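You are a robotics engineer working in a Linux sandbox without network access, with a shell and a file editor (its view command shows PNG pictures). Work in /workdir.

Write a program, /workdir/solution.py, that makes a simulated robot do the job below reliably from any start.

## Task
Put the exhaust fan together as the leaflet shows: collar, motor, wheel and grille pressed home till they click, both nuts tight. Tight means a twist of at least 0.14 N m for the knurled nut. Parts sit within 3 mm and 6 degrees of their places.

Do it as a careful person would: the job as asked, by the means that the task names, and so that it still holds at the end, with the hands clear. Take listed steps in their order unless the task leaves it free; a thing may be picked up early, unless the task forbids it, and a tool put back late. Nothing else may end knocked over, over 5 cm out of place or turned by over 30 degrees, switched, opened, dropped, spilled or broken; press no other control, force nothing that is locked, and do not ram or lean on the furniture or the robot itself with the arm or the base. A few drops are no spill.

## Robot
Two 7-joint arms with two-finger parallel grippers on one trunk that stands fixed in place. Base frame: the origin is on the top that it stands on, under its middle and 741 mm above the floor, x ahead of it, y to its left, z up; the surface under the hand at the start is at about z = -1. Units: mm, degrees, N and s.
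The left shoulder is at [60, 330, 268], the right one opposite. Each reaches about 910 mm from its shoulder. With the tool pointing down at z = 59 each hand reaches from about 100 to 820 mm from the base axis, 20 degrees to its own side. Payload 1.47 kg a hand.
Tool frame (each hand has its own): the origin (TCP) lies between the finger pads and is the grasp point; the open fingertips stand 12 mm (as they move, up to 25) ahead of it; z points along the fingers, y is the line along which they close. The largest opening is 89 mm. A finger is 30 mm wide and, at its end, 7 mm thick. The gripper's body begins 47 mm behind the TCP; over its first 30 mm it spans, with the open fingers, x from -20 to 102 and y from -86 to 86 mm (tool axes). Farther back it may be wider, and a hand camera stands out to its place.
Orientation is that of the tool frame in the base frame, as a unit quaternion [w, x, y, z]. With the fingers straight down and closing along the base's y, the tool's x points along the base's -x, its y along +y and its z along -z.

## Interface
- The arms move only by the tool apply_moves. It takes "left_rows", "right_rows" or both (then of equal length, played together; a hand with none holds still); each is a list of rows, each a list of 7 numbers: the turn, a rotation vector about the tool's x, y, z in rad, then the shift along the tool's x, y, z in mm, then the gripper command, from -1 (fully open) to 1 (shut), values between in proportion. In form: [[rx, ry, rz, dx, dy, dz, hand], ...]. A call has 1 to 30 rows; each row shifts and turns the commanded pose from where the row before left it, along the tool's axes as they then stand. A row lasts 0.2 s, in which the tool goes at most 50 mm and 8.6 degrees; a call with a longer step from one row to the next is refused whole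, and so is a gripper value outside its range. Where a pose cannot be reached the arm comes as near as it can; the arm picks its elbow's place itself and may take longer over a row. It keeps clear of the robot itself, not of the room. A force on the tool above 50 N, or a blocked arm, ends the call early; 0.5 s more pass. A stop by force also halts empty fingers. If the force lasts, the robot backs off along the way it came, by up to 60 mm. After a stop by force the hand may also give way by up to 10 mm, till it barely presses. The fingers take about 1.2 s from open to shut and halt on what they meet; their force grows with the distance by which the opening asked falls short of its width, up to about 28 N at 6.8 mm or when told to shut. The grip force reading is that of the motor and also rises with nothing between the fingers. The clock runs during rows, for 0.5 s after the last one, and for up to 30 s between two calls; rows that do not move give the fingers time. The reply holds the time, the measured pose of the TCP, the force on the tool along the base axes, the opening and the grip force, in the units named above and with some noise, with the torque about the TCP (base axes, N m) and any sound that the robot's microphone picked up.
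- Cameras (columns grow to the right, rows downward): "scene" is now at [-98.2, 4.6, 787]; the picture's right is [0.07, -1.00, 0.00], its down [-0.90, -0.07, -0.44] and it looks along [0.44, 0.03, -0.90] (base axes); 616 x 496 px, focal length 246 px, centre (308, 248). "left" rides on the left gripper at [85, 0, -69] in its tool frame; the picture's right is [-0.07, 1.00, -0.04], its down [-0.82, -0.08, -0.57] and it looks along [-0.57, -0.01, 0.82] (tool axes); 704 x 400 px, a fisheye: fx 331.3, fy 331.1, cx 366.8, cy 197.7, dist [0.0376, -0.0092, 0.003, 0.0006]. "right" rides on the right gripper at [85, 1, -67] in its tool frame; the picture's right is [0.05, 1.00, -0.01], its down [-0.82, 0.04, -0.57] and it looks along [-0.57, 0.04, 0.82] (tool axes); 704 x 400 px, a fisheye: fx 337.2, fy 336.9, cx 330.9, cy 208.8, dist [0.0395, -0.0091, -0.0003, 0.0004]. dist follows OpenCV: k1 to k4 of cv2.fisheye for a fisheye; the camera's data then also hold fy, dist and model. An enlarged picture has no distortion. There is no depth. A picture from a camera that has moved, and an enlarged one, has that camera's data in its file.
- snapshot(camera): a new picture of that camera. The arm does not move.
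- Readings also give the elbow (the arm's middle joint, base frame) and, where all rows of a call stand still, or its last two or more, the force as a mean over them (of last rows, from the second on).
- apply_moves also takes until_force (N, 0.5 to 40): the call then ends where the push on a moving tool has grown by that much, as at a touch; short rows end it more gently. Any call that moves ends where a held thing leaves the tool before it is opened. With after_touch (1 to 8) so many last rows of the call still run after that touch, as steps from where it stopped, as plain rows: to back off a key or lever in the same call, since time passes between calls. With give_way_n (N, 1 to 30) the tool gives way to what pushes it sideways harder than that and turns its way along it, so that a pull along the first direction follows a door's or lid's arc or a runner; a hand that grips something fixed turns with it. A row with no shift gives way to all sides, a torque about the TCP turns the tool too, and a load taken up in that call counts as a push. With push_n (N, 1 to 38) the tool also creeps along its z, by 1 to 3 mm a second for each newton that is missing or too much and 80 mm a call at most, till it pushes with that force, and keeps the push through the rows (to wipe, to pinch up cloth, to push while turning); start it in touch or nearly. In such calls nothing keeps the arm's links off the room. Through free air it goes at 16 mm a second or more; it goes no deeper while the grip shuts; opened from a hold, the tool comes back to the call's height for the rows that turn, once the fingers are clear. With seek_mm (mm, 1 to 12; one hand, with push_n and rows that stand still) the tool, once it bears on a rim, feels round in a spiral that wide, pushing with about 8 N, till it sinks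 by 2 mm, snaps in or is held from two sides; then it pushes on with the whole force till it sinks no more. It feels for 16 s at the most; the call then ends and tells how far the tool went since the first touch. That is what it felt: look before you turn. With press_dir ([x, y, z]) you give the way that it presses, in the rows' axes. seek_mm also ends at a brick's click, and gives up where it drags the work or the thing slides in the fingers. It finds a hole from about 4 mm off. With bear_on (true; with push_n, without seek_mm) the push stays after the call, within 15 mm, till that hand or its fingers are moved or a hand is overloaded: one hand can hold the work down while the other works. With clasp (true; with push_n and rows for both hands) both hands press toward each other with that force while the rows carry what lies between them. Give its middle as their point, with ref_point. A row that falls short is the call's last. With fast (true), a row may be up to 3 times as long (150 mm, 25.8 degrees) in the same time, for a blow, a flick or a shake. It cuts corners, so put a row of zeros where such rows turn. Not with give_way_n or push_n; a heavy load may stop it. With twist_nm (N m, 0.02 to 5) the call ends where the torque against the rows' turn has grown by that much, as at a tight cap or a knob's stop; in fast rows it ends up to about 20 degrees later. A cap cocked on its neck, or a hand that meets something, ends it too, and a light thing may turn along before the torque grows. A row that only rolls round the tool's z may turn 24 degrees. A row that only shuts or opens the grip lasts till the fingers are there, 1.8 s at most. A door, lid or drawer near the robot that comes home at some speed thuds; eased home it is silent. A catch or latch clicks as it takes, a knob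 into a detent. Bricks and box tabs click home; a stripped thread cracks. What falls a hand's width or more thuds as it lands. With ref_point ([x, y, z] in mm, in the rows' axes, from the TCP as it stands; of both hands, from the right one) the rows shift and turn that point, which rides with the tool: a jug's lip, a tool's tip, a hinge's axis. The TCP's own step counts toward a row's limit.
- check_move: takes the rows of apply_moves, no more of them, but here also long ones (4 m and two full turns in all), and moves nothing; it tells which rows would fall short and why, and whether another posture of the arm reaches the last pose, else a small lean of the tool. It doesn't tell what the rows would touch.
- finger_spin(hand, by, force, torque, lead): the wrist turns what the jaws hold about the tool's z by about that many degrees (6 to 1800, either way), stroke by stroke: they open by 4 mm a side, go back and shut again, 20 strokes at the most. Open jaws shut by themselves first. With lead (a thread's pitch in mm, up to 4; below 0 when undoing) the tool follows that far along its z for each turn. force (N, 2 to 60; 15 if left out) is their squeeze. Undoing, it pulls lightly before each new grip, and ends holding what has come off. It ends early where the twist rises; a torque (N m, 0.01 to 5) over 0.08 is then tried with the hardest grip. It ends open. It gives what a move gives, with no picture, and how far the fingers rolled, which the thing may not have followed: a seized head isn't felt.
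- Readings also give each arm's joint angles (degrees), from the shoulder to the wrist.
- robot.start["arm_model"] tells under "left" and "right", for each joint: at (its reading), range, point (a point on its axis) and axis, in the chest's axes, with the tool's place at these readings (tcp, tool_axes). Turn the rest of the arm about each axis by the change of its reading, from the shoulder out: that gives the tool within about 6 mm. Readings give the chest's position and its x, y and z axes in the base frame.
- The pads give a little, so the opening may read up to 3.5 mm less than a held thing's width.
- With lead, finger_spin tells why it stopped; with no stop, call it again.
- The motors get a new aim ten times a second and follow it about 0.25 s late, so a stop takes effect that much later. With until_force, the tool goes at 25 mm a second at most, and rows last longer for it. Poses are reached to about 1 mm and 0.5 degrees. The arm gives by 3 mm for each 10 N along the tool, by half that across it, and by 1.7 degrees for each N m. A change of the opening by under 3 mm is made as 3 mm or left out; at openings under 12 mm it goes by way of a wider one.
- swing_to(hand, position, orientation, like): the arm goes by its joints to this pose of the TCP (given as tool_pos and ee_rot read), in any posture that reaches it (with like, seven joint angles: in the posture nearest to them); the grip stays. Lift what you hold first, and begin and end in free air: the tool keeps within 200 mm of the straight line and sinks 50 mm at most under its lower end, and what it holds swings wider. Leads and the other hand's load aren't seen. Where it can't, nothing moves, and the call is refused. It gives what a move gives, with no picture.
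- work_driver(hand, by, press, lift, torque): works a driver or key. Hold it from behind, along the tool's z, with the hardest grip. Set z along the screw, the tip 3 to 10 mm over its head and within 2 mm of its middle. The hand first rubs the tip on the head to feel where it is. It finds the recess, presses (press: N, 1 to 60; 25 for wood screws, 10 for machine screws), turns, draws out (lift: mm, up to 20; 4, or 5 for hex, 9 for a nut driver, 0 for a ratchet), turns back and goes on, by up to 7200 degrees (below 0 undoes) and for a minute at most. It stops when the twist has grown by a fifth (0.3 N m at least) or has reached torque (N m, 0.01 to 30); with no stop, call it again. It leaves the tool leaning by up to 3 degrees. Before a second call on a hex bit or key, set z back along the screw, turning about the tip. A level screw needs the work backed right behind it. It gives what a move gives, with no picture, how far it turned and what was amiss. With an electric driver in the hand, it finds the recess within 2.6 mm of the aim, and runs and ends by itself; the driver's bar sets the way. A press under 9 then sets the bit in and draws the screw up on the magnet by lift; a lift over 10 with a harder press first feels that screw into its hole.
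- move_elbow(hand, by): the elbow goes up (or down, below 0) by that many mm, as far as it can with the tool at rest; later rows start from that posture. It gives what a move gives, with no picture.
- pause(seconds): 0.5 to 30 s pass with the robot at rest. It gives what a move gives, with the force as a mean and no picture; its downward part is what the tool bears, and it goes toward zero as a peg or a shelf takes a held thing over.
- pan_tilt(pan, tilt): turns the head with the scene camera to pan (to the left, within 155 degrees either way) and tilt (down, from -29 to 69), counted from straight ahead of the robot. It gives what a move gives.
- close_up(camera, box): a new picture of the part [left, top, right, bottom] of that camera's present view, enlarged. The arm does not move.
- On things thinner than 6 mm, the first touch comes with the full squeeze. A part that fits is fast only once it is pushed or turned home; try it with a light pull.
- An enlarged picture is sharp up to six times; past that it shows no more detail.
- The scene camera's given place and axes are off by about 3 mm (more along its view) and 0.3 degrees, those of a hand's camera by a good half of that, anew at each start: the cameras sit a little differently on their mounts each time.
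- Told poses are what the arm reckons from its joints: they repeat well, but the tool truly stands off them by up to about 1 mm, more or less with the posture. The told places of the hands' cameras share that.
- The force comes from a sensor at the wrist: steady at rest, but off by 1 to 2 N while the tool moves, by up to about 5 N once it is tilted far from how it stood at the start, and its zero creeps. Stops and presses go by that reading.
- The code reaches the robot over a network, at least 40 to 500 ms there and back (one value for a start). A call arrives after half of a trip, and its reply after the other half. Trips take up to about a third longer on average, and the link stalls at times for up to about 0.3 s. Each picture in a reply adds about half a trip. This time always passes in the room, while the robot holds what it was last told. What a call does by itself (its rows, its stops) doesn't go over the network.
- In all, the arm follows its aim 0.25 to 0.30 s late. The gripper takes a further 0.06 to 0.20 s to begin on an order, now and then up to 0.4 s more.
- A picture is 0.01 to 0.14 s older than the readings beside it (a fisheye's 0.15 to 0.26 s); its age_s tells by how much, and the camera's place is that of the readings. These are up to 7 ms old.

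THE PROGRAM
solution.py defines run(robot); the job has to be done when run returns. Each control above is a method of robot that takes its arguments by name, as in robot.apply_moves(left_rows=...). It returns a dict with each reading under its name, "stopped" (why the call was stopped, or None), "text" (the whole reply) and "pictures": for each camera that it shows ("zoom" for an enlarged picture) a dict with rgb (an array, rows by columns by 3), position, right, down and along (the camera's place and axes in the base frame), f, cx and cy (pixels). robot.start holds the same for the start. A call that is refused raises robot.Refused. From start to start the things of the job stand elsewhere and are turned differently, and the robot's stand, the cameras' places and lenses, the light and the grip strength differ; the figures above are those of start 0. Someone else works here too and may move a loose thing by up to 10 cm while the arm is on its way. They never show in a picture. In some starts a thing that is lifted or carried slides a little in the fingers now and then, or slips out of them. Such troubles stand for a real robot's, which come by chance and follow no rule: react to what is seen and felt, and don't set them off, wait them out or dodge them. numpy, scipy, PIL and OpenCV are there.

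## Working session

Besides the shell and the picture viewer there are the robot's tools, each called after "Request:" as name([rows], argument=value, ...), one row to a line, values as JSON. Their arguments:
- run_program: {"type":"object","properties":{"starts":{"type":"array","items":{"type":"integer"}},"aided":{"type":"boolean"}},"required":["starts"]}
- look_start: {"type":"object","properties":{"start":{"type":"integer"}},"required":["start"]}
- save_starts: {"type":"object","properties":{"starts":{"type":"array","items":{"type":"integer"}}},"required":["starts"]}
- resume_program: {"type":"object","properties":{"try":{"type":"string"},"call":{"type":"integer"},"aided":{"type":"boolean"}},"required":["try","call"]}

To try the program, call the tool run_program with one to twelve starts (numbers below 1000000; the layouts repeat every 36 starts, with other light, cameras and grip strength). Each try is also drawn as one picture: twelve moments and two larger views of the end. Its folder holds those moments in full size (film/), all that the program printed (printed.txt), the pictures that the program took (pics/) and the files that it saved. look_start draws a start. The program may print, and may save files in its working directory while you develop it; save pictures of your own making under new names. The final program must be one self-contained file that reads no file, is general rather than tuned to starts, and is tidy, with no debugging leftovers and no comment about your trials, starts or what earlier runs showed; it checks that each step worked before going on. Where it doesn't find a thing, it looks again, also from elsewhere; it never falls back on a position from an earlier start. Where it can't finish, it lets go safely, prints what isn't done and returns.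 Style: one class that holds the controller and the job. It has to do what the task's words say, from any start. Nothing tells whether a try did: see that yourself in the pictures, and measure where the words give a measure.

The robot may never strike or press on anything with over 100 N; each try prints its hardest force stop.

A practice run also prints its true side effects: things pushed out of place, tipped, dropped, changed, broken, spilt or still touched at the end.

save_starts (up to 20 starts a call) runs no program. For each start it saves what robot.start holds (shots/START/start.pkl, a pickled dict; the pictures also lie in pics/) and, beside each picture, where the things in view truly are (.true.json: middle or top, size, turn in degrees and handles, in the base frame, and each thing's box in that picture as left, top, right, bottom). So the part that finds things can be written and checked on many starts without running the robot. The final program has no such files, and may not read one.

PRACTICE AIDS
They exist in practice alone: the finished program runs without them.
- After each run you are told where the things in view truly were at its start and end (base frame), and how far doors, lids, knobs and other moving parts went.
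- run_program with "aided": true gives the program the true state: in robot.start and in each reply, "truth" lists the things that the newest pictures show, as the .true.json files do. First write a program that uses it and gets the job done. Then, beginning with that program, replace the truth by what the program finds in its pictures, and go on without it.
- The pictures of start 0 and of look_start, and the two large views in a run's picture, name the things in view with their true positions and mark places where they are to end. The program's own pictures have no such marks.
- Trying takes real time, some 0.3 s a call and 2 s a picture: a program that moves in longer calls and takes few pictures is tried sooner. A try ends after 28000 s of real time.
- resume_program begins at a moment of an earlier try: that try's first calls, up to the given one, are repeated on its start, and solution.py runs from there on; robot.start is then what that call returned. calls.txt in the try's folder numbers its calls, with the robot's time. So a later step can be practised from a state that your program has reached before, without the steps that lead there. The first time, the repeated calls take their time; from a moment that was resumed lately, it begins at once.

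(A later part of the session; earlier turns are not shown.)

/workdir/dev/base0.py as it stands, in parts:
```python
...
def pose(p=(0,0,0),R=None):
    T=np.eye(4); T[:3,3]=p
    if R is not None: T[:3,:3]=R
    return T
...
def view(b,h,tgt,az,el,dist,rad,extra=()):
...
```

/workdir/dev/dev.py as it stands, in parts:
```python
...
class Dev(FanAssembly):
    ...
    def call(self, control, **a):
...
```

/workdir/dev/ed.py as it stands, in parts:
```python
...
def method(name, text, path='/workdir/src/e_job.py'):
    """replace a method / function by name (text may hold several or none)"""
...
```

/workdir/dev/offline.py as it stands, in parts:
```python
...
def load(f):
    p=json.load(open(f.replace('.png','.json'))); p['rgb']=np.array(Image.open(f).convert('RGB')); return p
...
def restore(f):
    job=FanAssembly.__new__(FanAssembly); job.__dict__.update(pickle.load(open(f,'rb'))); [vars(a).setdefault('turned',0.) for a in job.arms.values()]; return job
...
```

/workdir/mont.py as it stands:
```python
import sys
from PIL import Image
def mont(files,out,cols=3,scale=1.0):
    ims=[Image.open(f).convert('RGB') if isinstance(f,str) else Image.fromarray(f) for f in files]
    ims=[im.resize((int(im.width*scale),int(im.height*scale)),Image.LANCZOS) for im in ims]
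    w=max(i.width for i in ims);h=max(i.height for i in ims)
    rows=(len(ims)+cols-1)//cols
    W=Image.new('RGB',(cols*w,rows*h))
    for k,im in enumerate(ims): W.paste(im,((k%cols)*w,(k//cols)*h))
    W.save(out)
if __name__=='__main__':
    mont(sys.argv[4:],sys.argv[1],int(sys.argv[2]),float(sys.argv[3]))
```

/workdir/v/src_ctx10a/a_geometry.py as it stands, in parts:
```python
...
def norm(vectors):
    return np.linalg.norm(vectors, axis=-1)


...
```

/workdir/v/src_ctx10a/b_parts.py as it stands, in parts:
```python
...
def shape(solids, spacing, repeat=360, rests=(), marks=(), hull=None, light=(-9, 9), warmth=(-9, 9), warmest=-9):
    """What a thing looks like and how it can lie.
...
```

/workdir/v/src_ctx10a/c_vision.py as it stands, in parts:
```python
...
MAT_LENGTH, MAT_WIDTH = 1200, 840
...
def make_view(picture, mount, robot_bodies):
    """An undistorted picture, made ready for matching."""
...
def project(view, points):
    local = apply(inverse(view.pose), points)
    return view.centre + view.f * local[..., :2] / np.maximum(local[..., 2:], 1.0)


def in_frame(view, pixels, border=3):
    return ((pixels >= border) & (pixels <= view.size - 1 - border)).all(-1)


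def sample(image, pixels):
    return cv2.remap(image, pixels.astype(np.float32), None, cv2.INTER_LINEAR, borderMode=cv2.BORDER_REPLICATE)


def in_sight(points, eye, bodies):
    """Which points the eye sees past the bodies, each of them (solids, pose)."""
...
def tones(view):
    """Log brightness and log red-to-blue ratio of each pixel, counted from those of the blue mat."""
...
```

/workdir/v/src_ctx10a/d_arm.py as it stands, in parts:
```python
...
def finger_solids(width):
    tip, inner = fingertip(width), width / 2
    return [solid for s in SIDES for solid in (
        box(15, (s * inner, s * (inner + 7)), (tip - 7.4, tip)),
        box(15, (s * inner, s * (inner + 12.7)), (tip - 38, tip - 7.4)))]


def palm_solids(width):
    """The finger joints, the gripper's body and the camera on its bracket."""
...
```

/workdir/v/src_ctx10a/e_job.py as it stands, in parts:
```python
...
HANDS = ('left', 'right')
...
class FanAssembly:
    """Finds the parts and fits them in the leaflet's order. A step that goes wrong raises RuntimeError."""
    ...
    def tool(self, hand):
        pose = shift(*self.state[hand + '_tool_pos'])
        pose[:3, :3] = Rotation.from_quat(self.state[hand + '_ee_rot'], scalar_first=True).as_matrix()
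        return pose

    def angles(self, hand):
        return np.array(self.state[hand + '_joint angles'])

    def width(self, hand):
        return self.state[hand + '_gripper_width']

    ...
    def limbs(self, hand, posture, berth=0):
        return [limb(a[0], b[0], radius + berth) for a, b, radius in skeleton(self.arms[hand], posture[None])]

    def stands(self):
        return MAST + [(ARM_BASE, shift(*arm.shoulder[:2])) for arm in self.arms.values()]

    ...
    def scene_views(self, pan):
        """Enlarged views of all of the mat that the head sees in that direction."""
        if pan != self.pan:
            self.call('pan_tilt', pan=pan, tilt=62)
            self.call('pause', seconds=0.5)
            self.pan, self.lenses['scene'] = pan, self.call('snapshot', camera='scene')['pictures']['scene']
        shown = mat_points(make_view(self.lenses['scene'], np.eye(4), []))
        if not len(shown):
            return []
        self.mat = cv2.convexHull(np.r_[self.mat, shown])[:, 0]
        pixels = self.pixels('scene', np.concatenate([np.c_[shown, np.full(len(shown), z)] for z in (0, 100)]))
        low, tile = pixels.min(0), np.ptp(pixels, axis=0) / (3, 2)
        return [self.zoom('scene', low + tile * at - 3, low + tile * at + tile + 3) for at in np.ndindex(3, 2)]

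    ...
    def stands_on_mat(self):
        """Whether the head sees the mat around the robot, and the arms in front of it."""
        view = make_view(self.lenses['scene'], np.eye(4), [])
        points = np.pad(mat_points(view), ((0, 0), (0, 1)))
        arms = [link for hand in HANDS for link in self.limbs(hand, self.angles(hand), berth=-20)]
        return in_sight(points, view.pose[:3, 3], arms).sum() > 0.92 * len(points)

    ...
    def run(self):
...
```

```bash
cd /workdir && sed -n 690,1046p src/e_job.py
```

```text
        return relay if not direct or relay and relay.cost + 3 < direct.cost else direct

    def would_help(self, thing, pose, choose):
        """Whether choose() would find a way with the thing at that pose."""
        before, self.poses[thing], way = self.poses[thing], pose, None
        with contextlib.suppress(RuntimeError):
            way = choose()
        self.poses[thing] = before
        return way is not None

    # ------------------------------------------------------------ handling parts

    def pick(self, way):
        name, hand = way.name, way.hand
        self.poses[name] = way.pose
        self.travel(hand, way.back(way.pose @ way.tool), then=way.pose @ way.tool, opening=way.opening)
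        view = self.look(hand, name, margin=45)
        beside = [(shift(*12 * turn('z', angle)[:3, 0]) @ way.pose, flat(5, 4)) for angle in range(0, 360, 60)]
        self.measure(name, view, (way.pose, flat(5, 4)), (way.pose, flat(12, 10)), *beside,
                     (way.pose, (5, 5, 4, 4, 4, 4)), enough=0.8)
        self.poses[name] = self.right_way_round(name, self.poses[name], [view])
        if apart(way.pose, self.poses[name])[1] > 45:
            raise RuntimeError(f'the {name} lies another way round')
        tool = self.poses[name] @ way.tool
        short = self.move(hand, way.back(tool, 55), tool, until_force=6)
        if short > 3:
            self.misses.append((hand, tool))
            raise RuntimeError(f'the fingers did not get to the {name}')
        if not holding(self.grip(hand, 0), way) or self.width(hand) > way.width + 2.5:
            self.misses.append((hand, tool))
            self.grip(hand, way.opening)
            self.lose(name, 'was not between the fingers')
        self.load, self.heard = changed(way, tries=0), ''
        self.move(hand, way.back(tool), stride=10)

    def let_go(self, opening):
        hand, self.load = self.load.hand, None
        self.grip(hand, opening)
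        self.move(hand, raised(self.tool(hand), 80), stride=12)

    def put_down(self, poses):
        """Sets the held part on the mat, at whichever of the poses is easiest."""
        name, hand, best = self.load.name, self.load.hand, self.best_place(self.load, poses, 70)
        if not np.isfinite(best.cost):
            return False
        self.travel(hand, raised(best.pose @ self.load.tool, 50), then=best.pose @ self.load.tool)
        with contextlib.suppress(RuntimeError):
            self.measure_load()
        if self.load:
            down = best.pose @ self.load.tool
            self.move(hand, raised(down, 35), raised(down, -6), stride=4, until_force=3)
            self.let_go(self.load.opening)
            self.poses[name] = best.pose
        return True

    def set_aside(self):
        """Frees the hand by putting its part down anywhere, in any way that it can lie."""
        name, hand = self.load.name, self.load.hand
        rests = [rest for rest in shape_of(name).rests if can_rest(self.load, rest)] or shape_of(name).rests
        for spot in itertools.islice(self.free_spots(name, hand), 8):
            if self.put_down(np.array([shift(*spot) @ turn('z', yaw) @ rest for rest in rests for yaw in range(0, 360, 30)])):
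                return
        raise RuntimeError(f'there is no room to put the {name} down')

    def pusher(self, wall):
        """The hand and tool for pushing the housing away from a wall, whose frame has x outward.

        The fingers bear on that wall, or else on the plate's handle or the inside of the wall opposite.
        """
        spots = shift(122, 0, 82), shift(42, 0, 105) if 'plate' in self.fitted else shift(-50, 0, 86)
        return self.best_hand([wall @ spot @ turn('y', tilt) @ turn('z', yaw) @ turn('y', 180 + pitch) @ shift(z=-fingertip(0))
                               for spot in spots for tilt in (0, -15) for yaw in (90, 270) for pitch in (0, -30, 30)], 0)

    def shove_housing(self, wall, distance):
        """Pushes the housing along the mat with the shut fingers."""
        best = self.pusher(wall)
        self.travel(best.hand, raised(best.tool), then=best.tool, opening=0)
        if self.move(best.hand, best.tool, until_force=6) > 3:
            self.misses.append((best.hand, best.tool))
            raise RuntimeError('the fingers did not get to the housing')
        self.move(best.hand, shift(*-(distance + 16) * wall[:3, 0]) @ best.tool, until_force=20)
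        self.move(best.hand, *(shift(*12 * wall[:3, 0] + up * UP) @ self.tool(best.hand) for up in (0, 80)))
        self.forget('housing')
        self.survey('housing')
        self.visit_housing()

    def nudge(self, name):
        """Drags the part with the shut fingertips toward where it has more room and is easier to reach."""
        part, pose = shape_of(name), self.poses[name]
        skin, steps = apply(pose, part.skin), np.array([40 * turn('z', angle)[:3, 0] for angle in range(0, 360, 30)])
        goals = apply(pose, part.middle) + steps
        room = clearance(self.obstacles(name) + self.stands(), skin + steps[:, None])
        stretch = np.min([np.abs(norm((goals - arm.shoulder)[:, :2]) - EASY_REACH) for arm in self.arms.values()], 0)
        step = steps[np.argmax(np.minimum(room, self.inside_mat(goals)) - 0.5 * stretch)]
        tops = itertools.islice(spread_out(skin, -skin[:, 2].round(), 0.5 * part.radius), 12)
        best = self.best_hand(np.concatenate([shift(*top + 6 * UP) @ TOUCHES[::3] for top in tops]), 0)
        self.travel(best.hand, raised(best.tool), then=best.tool, opening=0)
        self.move(best.hand, raised(best.tool, 6), raised(best.tool, -20), stride=3, until_force=3)
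        down = raised(self.tool(best.hand), -2)
        self.move(best.hand, down, shift(*step) @ down, until_force=15)
        self.move(best.hand, raised(self.tool(best.hand), 90), stride=12)

    def make_room(self, name, choose):
        """Moves a loose part, the housing or else the part itself, so that choose() finds a way to go on with it."""
        housing, places = self.poses['housing'], np.array([self.poses[name], self.seating(name).pose])[:, :3, 3]
        for thing in [thing for thing in SEATS if thing in self.poses and thing not in (name, 'flap')]:
            if norm(places - self.poses[thing][:3, 3]).min() < 220 and self.would_help(thing, shift(z=-1000), choose):
                for way in self.ways_to_take(thing, self.poses[thing])[:1]:
                    self.pick(way)
                    return self.set_aside()
        within, guided = inverse(housing) @ self.poses[name], self.seating(name).guided
        outside = np.abs(apply(within, shape_of(name).middle)[:2]).max() > 95
        for distance, side in itertools.product((45, 90), range(0, 360, 90)) if guided or outside else ():
            wall = housing @ turn('z', side)
            shoved = shift(*-distance * wall[:3, 0]) @ housing
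            if (self.inside_mat(shoved[:3, 3]) > 140 and self.comes_free('housing', housing, shoved, *[name] * guided)
                    and self.would_help('housing', housing, functools.partial(self.pusher, wall))
                    and self.would_help('housing', shoved, choose)):
                self.shove_housing(wall, distance)
                if guided:
                    self.poses[name] = self.poses['housing'] @ within
                return None
        del self.misses[:1]
        if name in self.last_seen and not guided:
            self.nudge(name)
        return self.lose(name, 'lay where no hand could get at it')

    def fetch(self, name):
        """Gets the part into a hand that can fit it."""
        for _ in range(5):
            if way := self.plan(name):
                self.note('PLAN', name, way.hand, way.width, way.kind, round(way.cost, 1), way.targets is not None)
                self.pick(way)
                if way.targets is None:
                    return
                if not self.put_down(way.targets):
                    self.set_aside()
            else:
                self.make_room(name, lambda: self.plan(name))
            if name not in self.poses:
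                break
        raise RuntimeError(f'the {name} is not in hand')

    def insert(self, name):
        """Lowers the held part into its guide and lets go of it; where it meets the rim, it tries a little aside."""
        hand, place = self.load.hand, SEATS[name]
        self.load.tries += 1
        chosen = self.best_seat(self.load)
        if not np.isfinite(chosen.cost):
            raise RuntimeError(f'the {name} cannot be fitted as it is held')

        def over(height, x=0.0, y=0.0):
            return self.poses['housing'] @ shift(x, y, height) @ chosen.pose @ self.load.tool

        def left():
            return self.tool(hand)[2, 3] - over(0)[2, 3]

        out = 4 * (name == 'collar')
        self.travel(hand, over(place.clear, out), then=over(chosen.height))
        self.measure_load()
        if name in COVERS:
            found = fit(self.shape('housing'), self.poses['housing'], [self.look('scene', 'housing', margin=5)],
                        flat(5, 1), self.things('housing'))
            self.note('search', 'housing', found)
            if found.seen > 0.2 and found.score < 0.3:
                self.lose('housing', 'is no longer where it was')
        else:
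            self.measure_housing(hand)
        if self.move(hand, over(place.clear, out), over(place.entry + 14, out), until_force=6) > 4:
            self.misses.append((hand, over(0)))
            raise RuntimeError(f'the {name} did not get down to its place')
        for aside in PROBES:
            self.measure_load()
            self.move(hand, over(place.entry + 9, *aside), stride=8)
            self.move(hand, *(over(place.entry + gap, *aside) for gap in (5, 3, 1.5, 0, -1.5, -3)),
                      over(chosen.height - 3, *aside), stride=3.5, until_force=3.5)
            before = np.inf
            while min(chosen.height + 2, place.entry - 6) < left() < before - 1.5:
                before = left()
                self.push_down(hand, 8)
            self.note('left', to_step(inverse(self.poses['housing'] @ chosen.pose) @ self.poses[name]))
            if left() < max(place.entry - 6, 0.5 * (place.entry + place.loose)):
                self.let_go(self.load.width + 7)
                return self.inspect(name, hand)
            self.move(hand, raised(self.tool(hand), 10), stride=8)
        raise RuntimeError(f'the {name} did not go into its guide')

    def inspect(self, name, hand=None):
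        """Looks how the part sits in the housing."""
        if name in COVERS:
            hand = self.visit_housing()
        else:
            hand = hand or self.visit((*self.poses[name][:2, 3], 80))
            self.measure_housing(hand)
        seating = self.seating(name)
        self.measure(name, self.look(hand, name, margin=35),
                     (raised(seating.pose, seating.height / 2), (0.4, 0.4, 2 + seating.height / 3, 0.5, 0.5, 0.5)),
                     (self.poses[name], (4, 4, 4, 4, 4, 3)))

    def seating(self, name, pose=None):
        """How the part stands to the nearest of its places: how high above it, and whether it is in its guide."""
        within = inverse(self.poses['housing']) @ (self.poses[name] if pose is None else pose)
        nearest = min(self.open_places(name), key=lambda place: sum(apart(place, within)))
        off = inverse(nearest) @ within
        turned = apart(nearest, within)[1] if shape_of(name).repeat else lean(off[:3, 2])
        highest = max(SEATS[name].entry - 1.5, SEATS[name].loose + 5)
        return SimpleNamespace(place=tuple(nearest[:3, 3]), pose=self.poses['housing'] @ nearest, height=max(off[2, 3], 0),
                               near=norm(off[:2, 3]) < 20 and turned < 20,
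                               guided=bool(norm(off[:2, 3]) < 4 and turned < 7 and -4 < off[2, 3] < highest))

    def best_hand(self, tools, opening, left_out=None):
        """The hand and the one of the tool poses that it reaches most easily from above, upright if it can."""
        tools, options = np.array(tools), []
        for hand in HANDS:
            costs = (self.rate(hand, tools, opening, raised, left_out) + lean(-tools[:, :3, 2].T) / 10
                     + [np.dot(apart(self.tool(hand), tool), (0.003, 0.005)) for tool in tools])
            options.append(SimpleNamespace(hand=hand, tool=tools[np.argmin(costs)], cost=costs.min()))
        if not cheapest(options):
            raise RuntimeError('no hand reaches the place')
        return cheapest(options)

    def hand_for(self, name, tools, opening, left_out=None):
        """The best hand and tool for work on a part in its guide; the tools are given in the housing's frame."""
        def choose():
            return self.best_hand(self.poses['housing'] @ np.array(tools), opening, left_out)

        with contextlib.suppress(RuntimeError):
            return choose()
        self.make_room(name, choose)
        return choose()

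    def press(self, name):
        """Presses the part home with the shut fingertips; tells how high above its place they felt it."""
        place, seating = SEATS[name], self.seating(name)
        top = raised(shift(*np.add(seating.place, place.top)), seating.height + 6)
        best = self.hand_for(name, top @ TOUCHES, 0)
        hand, home = best.hand, inverse(self.poses['housing']) @ raised(best.tool, -seating.height - 6)

        def over(height):
            return raised(self.poses['housing'] @ home, height)

        self.travel(hand, raised(best.tool), then=over(0), opening=0)
        if name != 'grille':
            self.measure_housing(hand)
        if (self.move(hand, over(seating.height + 40), over(seating.height + 10), until_force=6) > 3
                or self.move(hand, over(-4), stride=2.5, until_force=5) > seating.height + 11):
            self.misses.append((hand, best.tool))
            raise RuntimeError(f'the fingers did not get to the {name}')
        for force in (8, 13, 18, 24, 30, 34, 38):
            self.push_down(hand, force)
            if 'snap' in self.heard or not place.clicks:
                break
        felt = self.tool(hand)[2, 3] - over(0)[2, 3]
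        self.move(hand, over(felt + 80), stride=12)
        self.poses[name] = raised(self.seating(name).pose, felt)
        self.inspect(name, hand)
        return felt

    def tighten(self, name):
        """Screws down the nut that sits on its stud."""
        seating = self.seating(name)
        height = min(seating.height, SEATS[name].loose)
        best = self.hand_for(name, raised(shift(*seating.place), height) @ likenesses(shape_of(name), 30) @ NUT_GRIP,
                             NUT_OPENING, name)
        hand, home = best.hand, inverse(self.poses['housing']) @ raised(best.tool, -height)
        self.travel(hand, raised(best.tool), then=best.tool, opening=NUT_OPENING)
        self.measure_housing(hand)
        home, stopped = self.poses['housing'] @ home, None
        if self.move(hand, raised(home, 45), raised(home, height), until_force=6) > 3:
            self.misses.append((hand, home))
            raise RuntimeError(f'the fingers did not get to the {name}')
        for _ in range(8):
            if stopped := self.call('finger_spin', hand=hand, by=720, lead=NUT_PITCH, torque=NUT_TORQUE)['stopped']:
                break
            height = max(height - 2 * NUT_PITCH, 0)
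            self.move(hand, shift(*raised(home, height)[:3, 3] - self.tool(hand)[:3, 3]) @ self.tool(hand), until_force=6)
        self.grip(hand, NUT_OPENING)
        self.move(hand, raised(self.tool(hand), 80), stride=12)
        self.inspect(name, hand)
        if 'torque asked for' not in (stopped or ''):
            raise RuntimeError(f'the {name} did not come tight')

    def fasten(self, name):
        """Brings the part from its guide to its place, and checks that it is there."""
        if not self.seating(name).guided:
            raise RuntimeError(f'the {name} is not in its guide')
        if name.startswith('nut'):
            self.tighten(name)
        height = self.seating(name).height
        if SEATS[name].clicks or height > 1.5:
            height = self.press(name)
        self.note('REL', name, round(height, 1), to_step(inverse(self.seating(name).pose) @ self.poses[name]))
        if not self.seating(name).guided or height > 2.5:
            raise RuntimeError(f'the {name} is not down in its place')
        if SEATS[name].clicks and 'snap' not in self.heard:
            raise RuntimeError(f'the {name} has not clicked')
        self.fitted[name] = self.seating(name).place
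        del self.poses[name]

    def back_off(self):
        for hand in HANDS:
            if self.tool(hand)[2, 3] < 200:
                self.move(hand, raised(self.tool(hand), 70), until_force=15)

    def withdraw(self):
        """Puts down whatever is still held and takes both hands away."""
            self.back_off()
            if self.load:
                self.set_aside()
            if self.load:
                tool = self.tool(self.load.hand)
                self.move(self.load.hand, raised(tool, self.table - tool[2, 3]), until_force=3)
                self.let_go(self.load.opening)
        for hand in HANDS:
                self.park(hand)

    # ------------------------------------------------------------ the job

    def install(self, name):
        self.heard, self.misses = '', []
        for attempt in range(ATTEMPTS):
            try:
                if attempt:
                    self.back_off()
                if self.load and (self.load.tries != 1 or name in COVERS or 'housing' not in self.measured):
                    self.set_aside()
                    self.measured.discard('housing')
                self.dump(f'{name}_{attempt}')
                self.survey('housing', name)
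                if not self.load:
                    if 'housing' not in self.measured:
                        self.visit_housing()
                    if self.seating(name).near:
                        self.inspect(name)
                    if not self.seating(name).guided:
                        self.fetch(name)
                if self.load:
                    self.insert(name)
                return self.fasten(name)
            except Exception as trouble:
                print(f'Trying again, as {trouble}.')
                self.note('TROUBLE', trouble)
        raise RuntimeError(f'the {name} could not be fitted')

    def run(self):
        try:
            self.get_ready()
            for name in SEATS:
                self.install(name)
            print('The fan is assembled.')
        except Exception as trouble:
            print(f'Stopped, as {trouble}. Not done: {", ".join(name for name in SEATS if name not in self.fitted)}.')
        if len(self.mat):
            self.withdraw()
```

```bash
cd /workdir && cat dev/t17.py; cat dev/offline.py; cat dev/pics.py | head -60; ls dev; ./lg 053_start1006 200 | grep -v cpu | head -80
```

```text
from dev.offline import *
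import inspect
src=inspect.getsource(mat_points).replace("    return min(found, key=lambda entry: entry[0])[1]","    return found").replace('mat_points','mp').replace('0.17, 0.2)','0.17, 0.2,0.24,0.28)')
exec(src)
fs=[]
f=sorted(glob.glob('runs/053_start1006/pics/*_scene.png'))[1]
v=make_view(load(f),np.eye(4),[])
for k,(t,m) in enumerate(mp(v)):
        print(k,t,cv2.minAreaRect(m)); p=np.c_[m,np.zeros(len(m))]
        if k in (0,3,5):
            im=v.rgb.copy(); u=project(v,p).astype(int); im[u[::3,1],u[::3,0]]=(0,255,0); fs.append(f'v/mat_{k}.png'); Image.fromarray(im).save(fs[-1])
import subprocess; subprocess.run(['python3','mont.py','v/m.png','3','0.8',*fs])
p=np.array([(x,y,0.) for y in (-50,200) for x in range(100,1200,100)]); print(np.c_[p[:,:2],sample(tones(v),project(v,p)[None])[0]].tolist().__repr__()[:0]); print(sample(tones(v),project(v,p)[None])[0].T)
import sys,json,glob,pickle,time
sys.path.insert(0,'/workdir')
exec(compile(''.join(open(f).read() for f in sorted(glob.glob('/workdir/src/[a-e]_*.py'))),'/workdir/dev/lib.py','exec'))
open('/workdir/dev/lib.py','w').write(''.join(open(f).read() for f in sorted(glob.glob('/workdir/src/[a-e]_*.py'))))
from PIL import Image
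from scipy.optimize import least_squares
from mont import mont
np.set_printoptions(precision=2,suppress=True,linewidth=200)
def load(f):
    p=json.load(open(f.replace('.png','.json'))); p['rgb']=np.array(Image.open(f).convert('RGB')); return p
TN={'fan housing':'housing','duct collar':'collar','damper flap':'flap','slotted block':'block','fan motor':'motor','blower wheel':'wheel','inlet plate':'plate','knurled nut':'nut','fan grille':'grille','leaflet':'leaflet'}
def truth_poses(tr):
    P={};k=0
    table=min(t['foot_top_z'][0] for t in tr if t['name'] in TN)
    for t in tr:
        n=TN.get(t['name'])
        if not n: continue
        if n=='nut': k+=1; n=f'nut {k}'
        b=shift(*t['centre'][:2],table)@turn('z',t['yaw']); s=shape_of(n)
        P[n]=b@{'housing':shift(-4),'collar':turn('z',180)@SHAPES['collar'].rests[1],'leaflet':shift(0,-22)@SHAPES['leaflet'].rests[1],'flap':shift(z=8)}.get(n,np.eye(4))
    if 'flap' in P: P['block']=P['flap']@shift(z=-8)
    return P,table
def fake(n):
    st=pickle.load(open(f'/workdir/shots/{n}/start.pkl','rb'))
    job=FanAssembly(SimpleNamespace(start=st))
    tr=list(json.load(open(f'/workdir/shots/{n}/pics/000_scene.true.json')).values())[1]
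    job.mat=mat_points(make_view(st['pictures']['scene'],np.eye(4),[]))
    job.state=dict(st)
    for h in HANDS:
        job.state[h+'_joint angles']=job.homes[h]; T=forward(job.arms[h],job.homes[h][None])[0][0]
        job.state[h+'_tool_pos']=T[:3,3]; job.state[h+'_ee_rot']=Rotation.from_matrix(T[:3,:3]).as_quat(scalar_first=True)
    return job,*truth_poses(tr)
def draw(view,items,k=1,others=()):
    im=cv2.resize(view.rgb,None,fx=k,fy=k,interpolation=cv2.INTER_CUBIC)
    for part,pose in items:
        pts,_,_=seen_edges(part,pose,view,others)
        for u,v in (project(view,apply(pose,pts))+.5)*k-.5: 
            im[int(round(v)),int(round(u))]=(0,255,0)
    return im
def restore(f):
    job=FanAssembly.__new__(FanAssembly); job.__dict__.update(pickle.load(open(f,'rb'))); [vars(a).setdefault('turned',0.) for a in job.arms.values()]; return job
def setq(job,h,q,w=None):
    q=np.array(q,float); job.state[h+'_joint angles']=q; T=forward(job.arms[h],q[None])[0][0]
    job.state[h+'_tool_pos']=T[:3,3]; job.state[h+'_ee_rot']=Rotation.from_matrix(T[:3,:3]).as_quat(scalar_first=True)
    job.arms[h].turned=q[0]+q[2]
    if w: job.state[h+'_gripper_width']=w
from dev.offline import *
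import re,os
def shots(run,pattern):
    """(tag, raw view, logged xyz, line) for logged overlays"""
    fs=sorted(glob.glob(f'{run}/pics/*zoom.png')); cache=f'{run}/thumbs.npy'
    th=lambda f: np.array(Image.open(f).convert('RGB').resize((16,16),Image.BOX),float)
    T=np.load(cache) if os.path.exists(cache) else np.array([th(f) for f in fs]); np.save(cache,T)
    for l in open(f'{run}/log.txt'):
        m=re.search(pattern+r'.*?\[(.*?)\].* (o\d+_\w+\.jpg)',l)
        if m:
            k=np.abs(T-th(f'{run}/{m[2]}')).sum((1,2,3)).argmin()
            yield m[2],make_view(load(fs[k]),np.eye(4),[]),np.array(m[1].split(),float),l
base0.py
cases.py
dev.py
ed.py
first.py
lib.py
lint.py
loads.py
m1.py
m2.py
m3.py
m4.py
m5.py
m6.py
measure.py
offline.py
pics.py
st1.py
strip.py
t1.py
t10.py
t11.py
t12.py
t13.py
t14.py
t15.py
t16.py
t17.py
t18.py
t19.py
t2.py
t20.py
t3.py
t4.py
t5.py
t6.py
t7.py
t8.py
t9.py
t_arm.py
t_mat.py
t_mem.py
t_plan.py
t_rest.py
t_route.py
t_sim.py
t_survey.py
x1.py
x2.py
x3.py
x4.py
x5.py
x6.py
x7.py
x8.py
x9.py
 trim 0.8547952428498337 [-0.91 -1.33 1.68 0.01 -0. 0.01]
 trim 0.8715786667824336 [ 2.99 -1.07 -2.17 0.08 0.01 -0.05]
== state 8 collar_0
 search housing 0.72/1.00 [527.16 119.56 -5.04] d
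 search grille 0.18/1.00 [ 741.2 -310.47 -5. ] d
 search grille 0.12/1.00 [ 453.6 -121.9 -5. ] d
 search grille 0.11/1.00 [254.06 -9.45 -5. ] d
 search grille 0.09/1.00 [ 20.27 171.06 -5. ] d
 search grille 0.15/0.96 [259.21 2.62 -5. ] d
 search grille 0.13/0.97 [260.49 -38.53 -5. ] d
 search grille 0.17/0.58 [171.92 137.01 -5. ] d
 search grille 0.11/0.85 [ 475.48 -146.53 -5. ] d
 search grille 0.11/1.00 [ 313.65 -228.42 -5. ] d
 search plate 0.85/1.00 [257.43 -17.32 -5.01] d
 search leaflet 0.77/1.00 [ 448.77 -276.61 0.02] d
 search wheel 0.79/1.00 [ 469.38 -121.75 -5. ] d
 search block 0.44/1.00 [ 86.31 139.74 -5. ] d
 search block 0.59/1.00 [103.24 141.78 -5. ] d
 search block 0.57/1.00 [100.04 144.06 -5. ] d
 search block 0.33/1.00 [126.78 160.27 -5. ] d
 search block 0.32/1.00 [ 68.5 120.61 -5. ] d
 search block 0.58/1.00 [ 99.93 144.05 -5. ] d
 search block 0.70/1.00 [100.68 145.42 -5. ] d
 search flap 0.69/1.00 [104.4 142.01 3. ] d
 search motor 0.79/1.00 [ 597.7 -141.81 -5. ] d
 search nut 1 0.85/1.00 [ 111.84 -108.85 -5. ] d
 search nut 2 0.87/1.00 [310.27 135.89 -5. ] d
 search collar 0.21/1.00 [ 541.79 -176.89 -5. ] d
 search collar 0.16/0.75 [ 45.79 -446.25 -5. ] d
 search collar 0.16/1.00 [774.52 78.9 -5. ] d
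 search collar 0.16/1.00 [734.41 52.3 -5. ] d
 search collar 0.17/0.34 [-146.9 -8.38 -5. ] d
 search collar 0.14/0.32 [-147.04 -10.53 -5. ] d
 search collar 0.19/0.62 [-109.89 -63.71 -5. ] d
 search collar 0.19/0.30 [-153.56 -11.21 -5. ] d
 search collar 0.16/0.28 [-148.35 9.59 -5. ] d
 search collar 0.13/0.33 [-147.85 9.56 -5. ] d
 search collar 0.13/0.32 [-147.53 9.5 -5. ] d
 search collar 0.16/0.28 [-148.95 10.09 -5. ] d
 search collar 0.23/1.00 [ 495.56 -109.45 128.44] d
 search collar 0.16/1.00 [ 480.51 -169.43 76.33] d
 search collar 0.09/1.00 [492.24 206.17 -7.39] d
 search collar 0.16/1.00 [483.25 231.94 41.28] d
 search collar 0.22/1.00 [459.15 218.65 152.75] d
 search collar 0.24/1.00 [417.98 176.41 65.97] d
 search collar 0.14/1.00 [518.41 201.2 54.9 ] d
 search collar 0.15/1.00 [544.17 224.82 53.36] d
 search collar 0.12/1.00 [ 499.22 -142.59 60.62] d
 search collar 0.13/1.00 [489.14 187.36 23.75] d
 search collar 0.22/1.00 [515.66 249.06 82.38] d
 search collar 0.16/1.00 [496.89 255.4 78.62] d
 search collar 0.24/1.00 [551.82 225.19 60.21] d
 search collar 0.10/1.00 [508.58 266.34 41.67] d
 search collar 0.17/1.00 [560.05 212.66 123.18] d
 search collar 0.17/1.00 [478.54 -54.64 129.33] d
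 search collar 0.12/1.00 [484.32 231.21 122.86] d
 search collar 0.11/1.00 [ 497.42 -146.7 118.27] d
 search collar 0.28/1.00 [506.15 162.08 55.08] d
 search collar 0.23/1.00 [458.6 195.4 67.09] d
 search collar 0.10/1.00 [487.06 -64.64 69.98] d
 search collar 0.21/1.00 [543.8 185.08 98.06] d
 search collar 0.09/1.00 [498.92 -22.02 48.92] d
 search collar 0.10/1.00 [576.9 -24.97 109.55] d
 search collar 0.15/1.00 [585.5 -34.6 122.3] d
 search collar 0.17/1.00 [420.97 148.66 96.73] d
 search collar 0.09/1.00 [469.93 129.59 65.06] d
 search collar 0.17/1.00 [554.66 193.14 72.55] d
 search collar 0.15/1.00 [586.86 -19.23 102.47] d
 search collar 0.08/1.00 [492.93 -61.61 109.55] d
 search collar 0.14/1.00 [449.26 160.08 134.83] d
 search collar 0.09/1.00 [550.5 -56.2 40.4] d
 search collar 0.16/1.00 [432.61 201.05 126.42] d
 search collar 0.08/1.00 [560.94 3.96 77.79] d
 search collar 0.22/1.00 [508.51 167.36 41.66] d
 search collar 0.10/1.00 [ 407.51 -150.57 120.11] d
 search collar 0.11/1.00 [535.04 -97.29 81.52] d
 search collar 0.09/1.00 [586.04 -69.15 45.22] d
 search collar 0.06/1.00 [ 392.29 -110.69 119.09] d
 search collar 0.08/1.00 [525.49 -28.05 30.04] d
 search collar 0.12/1.00 [433.28 132.59 109.08] d
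```

```bash
cd /workdir && cat dev/t_mat.py; cat dev/first.py; python3 -m dev.t17 | tail -12; ls runs/053_start1006/pics/*_scene.png | head -3; python3 mont.py v/m.png 2 1.2 $(ls runs/053_start1006/pics/*_scene.png | head -2)
```

```text
from t_survey import *
ims=[]
for f in sorted(glob.glob('/workdir/runs/008*/pics/006_scene.png'))+sorted(glob.glob('/workdir/shots/*/pics/000_scene.png')):
    p=load(f)
    if 'shots' in f: p=pickle.load(open(f.replace('pics/000_scene.png','start.pkl'),'rb'))['pictures']['scene']
    v=make_view(p,np.eye(4),[]); pts=mat_points(v)
    if not len(pts): print(f,'none'); continue
    r=cv2.minAreaRect(pts)
    print(f.split('/')[3],np.round(r[0]),np.round(r[1]),round(r[2]),end=' | ')
    im=v.rgb.copy(); b=np.c_[cv2.boxPoints(r),np.zeros(4)]
    e=np.concatenate([np.linspace(b[i],b[(i+1)%4],200) for i in range(4)]); uv=project(v,e)
    for u in uv[in_frame(v,uv)]: cv2.circle(im,tuple(u.astype(int)),2,(255,0,0),-1)
    ims.append(im)
mont(ims,'/workdir/v/a.png',8,.36)
from dev.offline import *
import os,re
def runs():
    R={}
    for d in sorted(glob.glob('/workdir/runs/0*_start*')):
        k=int(os.path.basename(d)[:3]); n=int(d.split('start')[-1])
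        if k>=28 and os.path.exists(f'/workdir/shots/{n}') and glob.glob(d+'/state_*_collar_0.pkl'): R[n]=d
    return R
def truth_all(n):
    seen={}
    for c in ('scene','left','right'):
        f=f'/workdir/shots/{n}/pics/000_{c}.true.json'
        if os.path.exists(f):
            for t in list(json.load(open(f)).values())[1]: seen[t['name'],tuple(t['centre'])]=t
    return list(seen.values())
def first(n,d):
    job=restore(sorted(glob.glob(d+'/state_*_collar_0.pkl'))[0])
    bodies=job.stands()
    for h in HANDS:
        bodies+=job.limbs(h,job.angles(h)); bodies.append((finger_solids(89)+palm_solids(89),job.tool(h)))
    groups=[]
    for f in sorted(glob.glob(d+'/pics/*_scene.png'))[1:3]:
        k=int(os.path.basename(f)[:3])
        if k>30: break
        job.mat=cv2.convexHull(np.r_[job.mat,mat_points(make_view(load(f),np.eye(4),[]))])[:,0]
        groups.append([make_view(load(f'{d}/pics/{k+i:03d}_zoom.png'),np.eye(4),bodies) for i in range(1,7)])
    tr=truth_all(n)
    return job,groups,(truth_poses(tr)[0] if any(t['name'] in TN for t in tr) else {})
0 861.5845642089844 ((64.86207580566406, -61.655181884765625), (759.8662109375, 418.5492248535156), 85.2363510131836)
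1 737.8468627929688 ((115.75863647460938, -55.896575927734375), (783.118896484375, 519.0342407226562), 85.2363510131836)
2 516.467529296875 ((201.79656982421875, -37.54376220703125), (833.736328125, 689.796142578125), 85.42607879638672)
3 296.93475341796875 ((311.213623046875, -52.258392333984375), (833.8460693359375, 909.2191772460938), 84.5596694946289)
4 3062.548095703125 ((490.69659423828125, 327.66387939453125), (1900.3453369140625, 1200.5040283203125), 84.80557250976562)
5 4883.9425048828125 ((466.4137268066406, 51.96533203125), (2498.008056640625, 1209.9727783203125), 85.2363510131836)

[[-0.13  0.31  0.29 -0.03 -0.27  0.06  0.04  0.66 -0.03  0.02 -0.18  0.15  0.14  0.17  0.22  0.27 -0.28  0.16  0.11  0.16  0.21 -0.18]
 [ 0.    0.24  0.26 -0.03 -0.07  0.04 -0.02  0.21  0.02  0.02  0.33  0.02  0.01 -0.    0.02 -0.07  0.21  0.13  0.01  0.02  0.11  0.29]]
runs/053_start1006/pics/000_scene.png
runs/053_start1006/pics/013_scene.png
```

View /workdir/v/m.png

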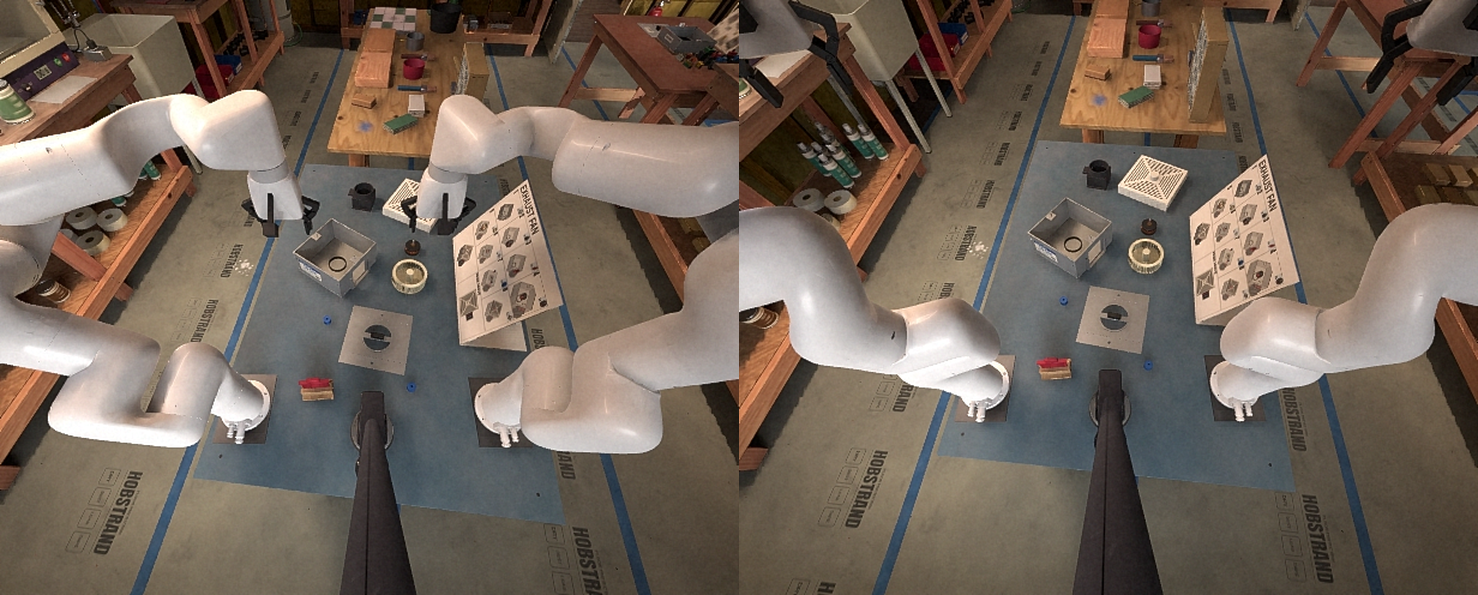

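```bash
cd /workdir && cat > dev/t17.py <<'E'
from dev.offline import *
import os
def mp(view, tols, mask):
    ticks = np.arange(-1400.0, 1400.0, 10.0)
    grid = np.stack(np.meshgrid(ticks, ticks, [0.0]), -1)[:, :, 0]
    pixels = project(view, grid)
    shown = in_frame(view, pixels)
    if mask: shown[shown] = in_sight(grid[shown], view.pose[:3, 3], view.robot)
    light, warmth = np.moveaxis(sample(tones(view), pixels), -1, 0)
    near = norm(grid) < 350
    bluest = near & (warmth <= np.percentile(warmth[near], 25))
    unlike = np.maximum(np.abs(warmth - np.median(warmth[bluest])), np.abs(light - np.median(light[bluest])) / 3.6)
    found = []
    for tolerance in tols:
        patches = cv2.morphologyEx((shown & (unlike < tolerance)).astype(np.uint8), cv2.MORPH_OPEN, np.ones((5, 5), np.uint8))
        _, labels, sizes, _ = cv2.connectedComponentsWithStats(patches)
        patches[sizes[labels, cv2.CC_STAT_AREA] < 200] = 0
        groups = cv2.connectedComponents(cv2.dilate(patches, np.ones((31, 31), np.uint8)))[1]
        points = grid[(patches > 0) & (groups == np.median(groups[bluest]))][:, :2].astype(np.float32)
        excess = np.sort(cv2.minAreaRect(points)[1]) - (MAT_WIDTH, MAT_LENGTH)
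        found.append((np.maximum(-excess, 3 * (excess - 20)).clip(0).sum(), points, tolerance, excess))
    return min(found, key=lambda entry: entry[0])
R={}
for d in sorted(glob.glob('/workdir/runs/0*_start*')):
    k=int(os.path.basename(d)[:3]); n=int(d.split('start')[-1])
    if k>=28 and glob.glob(d+'/state_*_collar_0.pkl'): R[n]=d
for n,d in R.items():
    job=restore(sorted(glob.glob(d+'/state_*_collar_0.pkl'))[0])
    bodies=job.stands()
    for h in HANDS:
        bodies+=job.limbs(h,job.angles(h)); bodies.append((finger_solids(89)+palm_solids(89),job.tool(h)))
    fs=sorted(glob.glob(d+'/pics/*_scene.png'))
    if len(fs)<2: continue
    v=make_view(load(fs[1]),np.eye(4),bodies)
    t=time.time(); a=mp(v,(0.11,0.14,0.17,0.2),0); t1=time.time(); b=mp(v,(0.11,0.14,0.17,0.2,0.24,0.28),1); t2=time.time()
    if a[0]>25 or b[0]>25: print(n,'old',int(a[0]),a[2],a[3].round(),'new',int(b[0]),b[2],b[3].round(), '%.2f %.2f'%(t1-t,t2-t1))
print(len(R))
E
python3 -m dev.t17; sed -n 62,73p src/c_vision.py
```

```text
14 old 290 0.11 [-290.   10.] new 290 0.2 [-290.   20.] 0.02 0.26
50 old 280 0.14 [-280.    0.] new 280 0.14 [-280.    0.] 0.02 0.27
86 old 290 0.11 [-290.   10.] new 290 0.11 [-290.   10.] 0.02 0.26
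1006 old 296 0.2 [  -6. -291.] new 2 0.28 [-3.  9.] 0.02 0.26
1022 old 290 0.11 [-290.    0.] new 290 0.11 [-290.    0.] 0.02 0.28
1058 old 290 0.11 [-290.   10.] new 290 0.14 [-290.   20.] 0.02 0.29
118
    return cv2.remap(image, pixels.astype(np.float32), None, cv2.INTER_LINEAR, borderMode=cv2.BORDER_REPLICATE)


def in_sight(points, eye, bodies):
    """Which points the eye sees past the bodies, each of them (solids, pose)."""
    seen = np.ones(len(points), bool)
    for solids, pose in bodies if len(points) else ():
        back = inverse(pose)
        seen[seen] = ~hidden(solids, apply(back, points[seen]), apply(back, eye))
    return seen
```

```bash
cd /workdir && python3 - <<'E'
from dev.ed import *
method('mat_points','''
def mat_points(view, tolerances=(0.11, 0.14, 0.17, 0.2, 0.24, 0.28, 0.32)):
    """Points of the table's plane at which the view shows the blue mat, at the tolerance that best gives its size."""
    ticks = np.arange(-1400.0, 1400.0, 10.0)
    grid = np.stack(np.meshgrid(ticks, ticks, [0.0]), -1)[:, :, 0]
    pixels = project(view, grid)
    shown = in_frame(view, pixels)
    light, warmth = np.moveaxis(sample(tones(view), pixels), -1, 0)
    near = norm(grid) < 350
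    bluest = near & (warmth <= np.percentile(warmth[near], 25))
    unlike = np.maximum(np.abs(warmth - np.median(warmth[bluest])), np.abs(light - np.median(light[bluest])) / 3.6)
    shown &= unlike < max(tolerances)
    shown[shown] = in_sight(grid[shown], view.pose[:3, 3], view.robot)
    found = []
    for tolerance in tolerances:
        patches = cv2.morphologyEx((shown & (unlike < tolerance)).astype(np.uint8), cv2.MORPH_OPEN, np.ones((5, 5), np.uint8))
        _, labels, sizes, _ = cv2.connectedComponentsWithStats(patches)
        patches[sizes[labels, cv2.CC_STAT_AREA] < 200] = 0
        groups = cv2.connectedComponents(cv2.dilate(patches, np.ones((31, 31), np.uint8)))[1]
        points = grid[(patches > 0) & (groups == np.median(groups[bluest]))][:, :2].astype(np.float32)
        excess = np.sort(cv2.minAreaRect(points)[1]) - (MAT_WIDTH, MAT_LENGTH)
        found.append((tolerance * np.maximum(-excess, 3 * (excess - 20)).clip(0).sum(), points))
    return min(found, key=lambda entry: entry[0])[1]
''',V)
method('zoom','''
    def view(self, camera, picture):
        """A camera's picture made ready for matching, with the parts of the robot that may hide things in it."""
        bodies = self.stands()
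        for hand in HANDS:
            palm = palm_solids(self.width(hand))
            bodies += self.limbs(hand, self.angles(hand))[:8 if hand == camera else None]
            bodies.append((finger_solids(self.width(hand)) + (palm[:2] + palm[4:] if hand == camera else palm),
                           self.tool(hand)))
        return make_view(picture, self.trims.get(camera, np.eye(4)), bodies)

    def zoom(self, camera, low, high):
        size = self.lenses[camera]['rgb'].shape[1::-1]
        low = np.clip(low, 0, np.subtract(size, 40))
        reply = self.call('close_up', camera=camera, box=[int(v) for v in (*low, *np.clip(high, low + 40, size))])
        return self.view(camera, reply['pictures']['zoom'])
''')
sub(J,"shown = mat_points(make_view(self.lenses['scene'], np.eye(4), []))","shown = mat_points(self.view('scene', self.lenses['scene']))")
sub(J,"points = np.pad(mat_points(view), ((0, 0), (0, 1)))","points = np.pad(mat_points(view, [0.11]), ((0, 0), (0, 1)))")
E
cat > dev/t17.py <<'E'
from dev.offline import *
import os
out=[]
for d in sorted(glob.glob('shots/*/start.pkl')):
    n=int(d.split('/')[1]); st=pickle.load(open(d,'rb')); self=FanAssembly(SimpleNamespace(start=st))
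    view = make_view(self.lenses['scene'], np.eye(4), [])
    r=[]
    for tol in ([0.11],(0.11,0.14,0.17,0.2)):
        points = np.pad(mat_points(view,tol), ((0, 0), (0, 1)))
        arms = [link for hand in HANDS for link in self.limbs(hand, self.angles(hand), berth=-20)]
        r+=[round(in_sight(points, view.pose[:3, 3], arms).sum()/max(len(points),1),3),len(points)]
    m=mat_points(self.view('scene',self.lenses['scene']))
    out.append((r,n,(np.sort(cv2.minAreaRect(m)[1])-(MAT_WIDTH, MAT_LENGTH)).round()))
out.sort(key=lambda e:e[0])
for o in out[:10]: print(o)
print('min n',sorted(o[0][1] for o in out)[:8])
print([(o[1],o[2].tolist()) for o in out if np.abs(o[2]).max()>30])
E
python3 -m dev.t17
```

```text
([np.float64(0.0), 0, np.float64(0.0), 0], 1066, array([ -840., -1200.]))
([np.float64(0.0), 0, np.float64(0.0), 0], 22, array([ -840., -1200.]))
([np.float64(0.854), 4237, np.float64(0.854), 4237], 1073, array([50., 50.]))
([np.float64(0.971), 3722, np.float64(0.978), 5255], 1063, array([ 6., 24.]))
([np.float64(0.975), 4040, np.float64(0.975), 4040], 1113, array([  -7., -250.]))
([np.float64(0.978), 5109, np.float64(0.978), 5109], 1119, array([11., 15.]))
([np.float64(0.98), 5275, np.float64(0.98), 5275], 86, array([-192.,   90.]))
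([np.float64(0.981), 5281, np.float64(0.981), 5281], 1060, array([ 1., 11.]))
([np.float64(0.982), 4999, np.float64(0.982), 4999], 19, array([ 4., 10.]))
([np.float64(0.983), 4297, np.float64(0.983), 4707], 1017, array([ 4., 14.]))
min n [0, 0, 1604, 1677, 2214, 2353, 2490, 3006]
[(1066, [-840.0, -1200.0]), (22, [-840.0, -1200.0]), (1073, [50.0, 50.0]), (1113, [-7.0, -250.0]), (86, [-192.0, 90.0]), (1022, [-98.0, 87.0]), (50, [-131.0, 65.0]), (14, [-150.0, 88.0]), (1058, [-125.0, 84.0]), (1038, [-24.0, 45.0]), (1116, [12.0, -71.0]), (1114, [-4.0, 32.0]), (4, [-17.0, 40.0]), (1056, [-30.0, 50.0])]
```

```bash
cd /workdir && cat > dev/t17.py <<'E'
from dev.offline import *
fs=[]
for n in (1113,1116,86,1056,1038,1063):
    st=pickle.load(open(f'shots/{n}/start.pkl','rb')); self=FanAssembly(SimpleNamespace(start=st))
    v=self.view('scene',self.lenses['scene']); m=mat_points(v); p=np.c_[m,np.zeros(len(m))]
    im=v.rgb.copy(); u=project(v,p).astype(int); im[u[::2,1],u[::2,0]]=(0,255,0)
    b=np.c_[cv2.boxPoints(cv2.minAreaRect(m)),np.zeros(4)]
    e=np.concatenate([np.linspace(b[i],b[(i+1)%4],300) for i in range(4)]); uv=project(v,e); uv=uv[in_frame(v,uv)].astype(int); im[uv[:,1],uv[:,0]]=(255,0,0)
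    fs.append(f'v/mat_{n}.png'); Image.fromarray(im).save(fs[-1])
import subprocess; subprocess.run(['python3','mont.py','v/m.png','3','0.85',*fs])
E
python3 -m dev.t17
```

```text
(no output)
```

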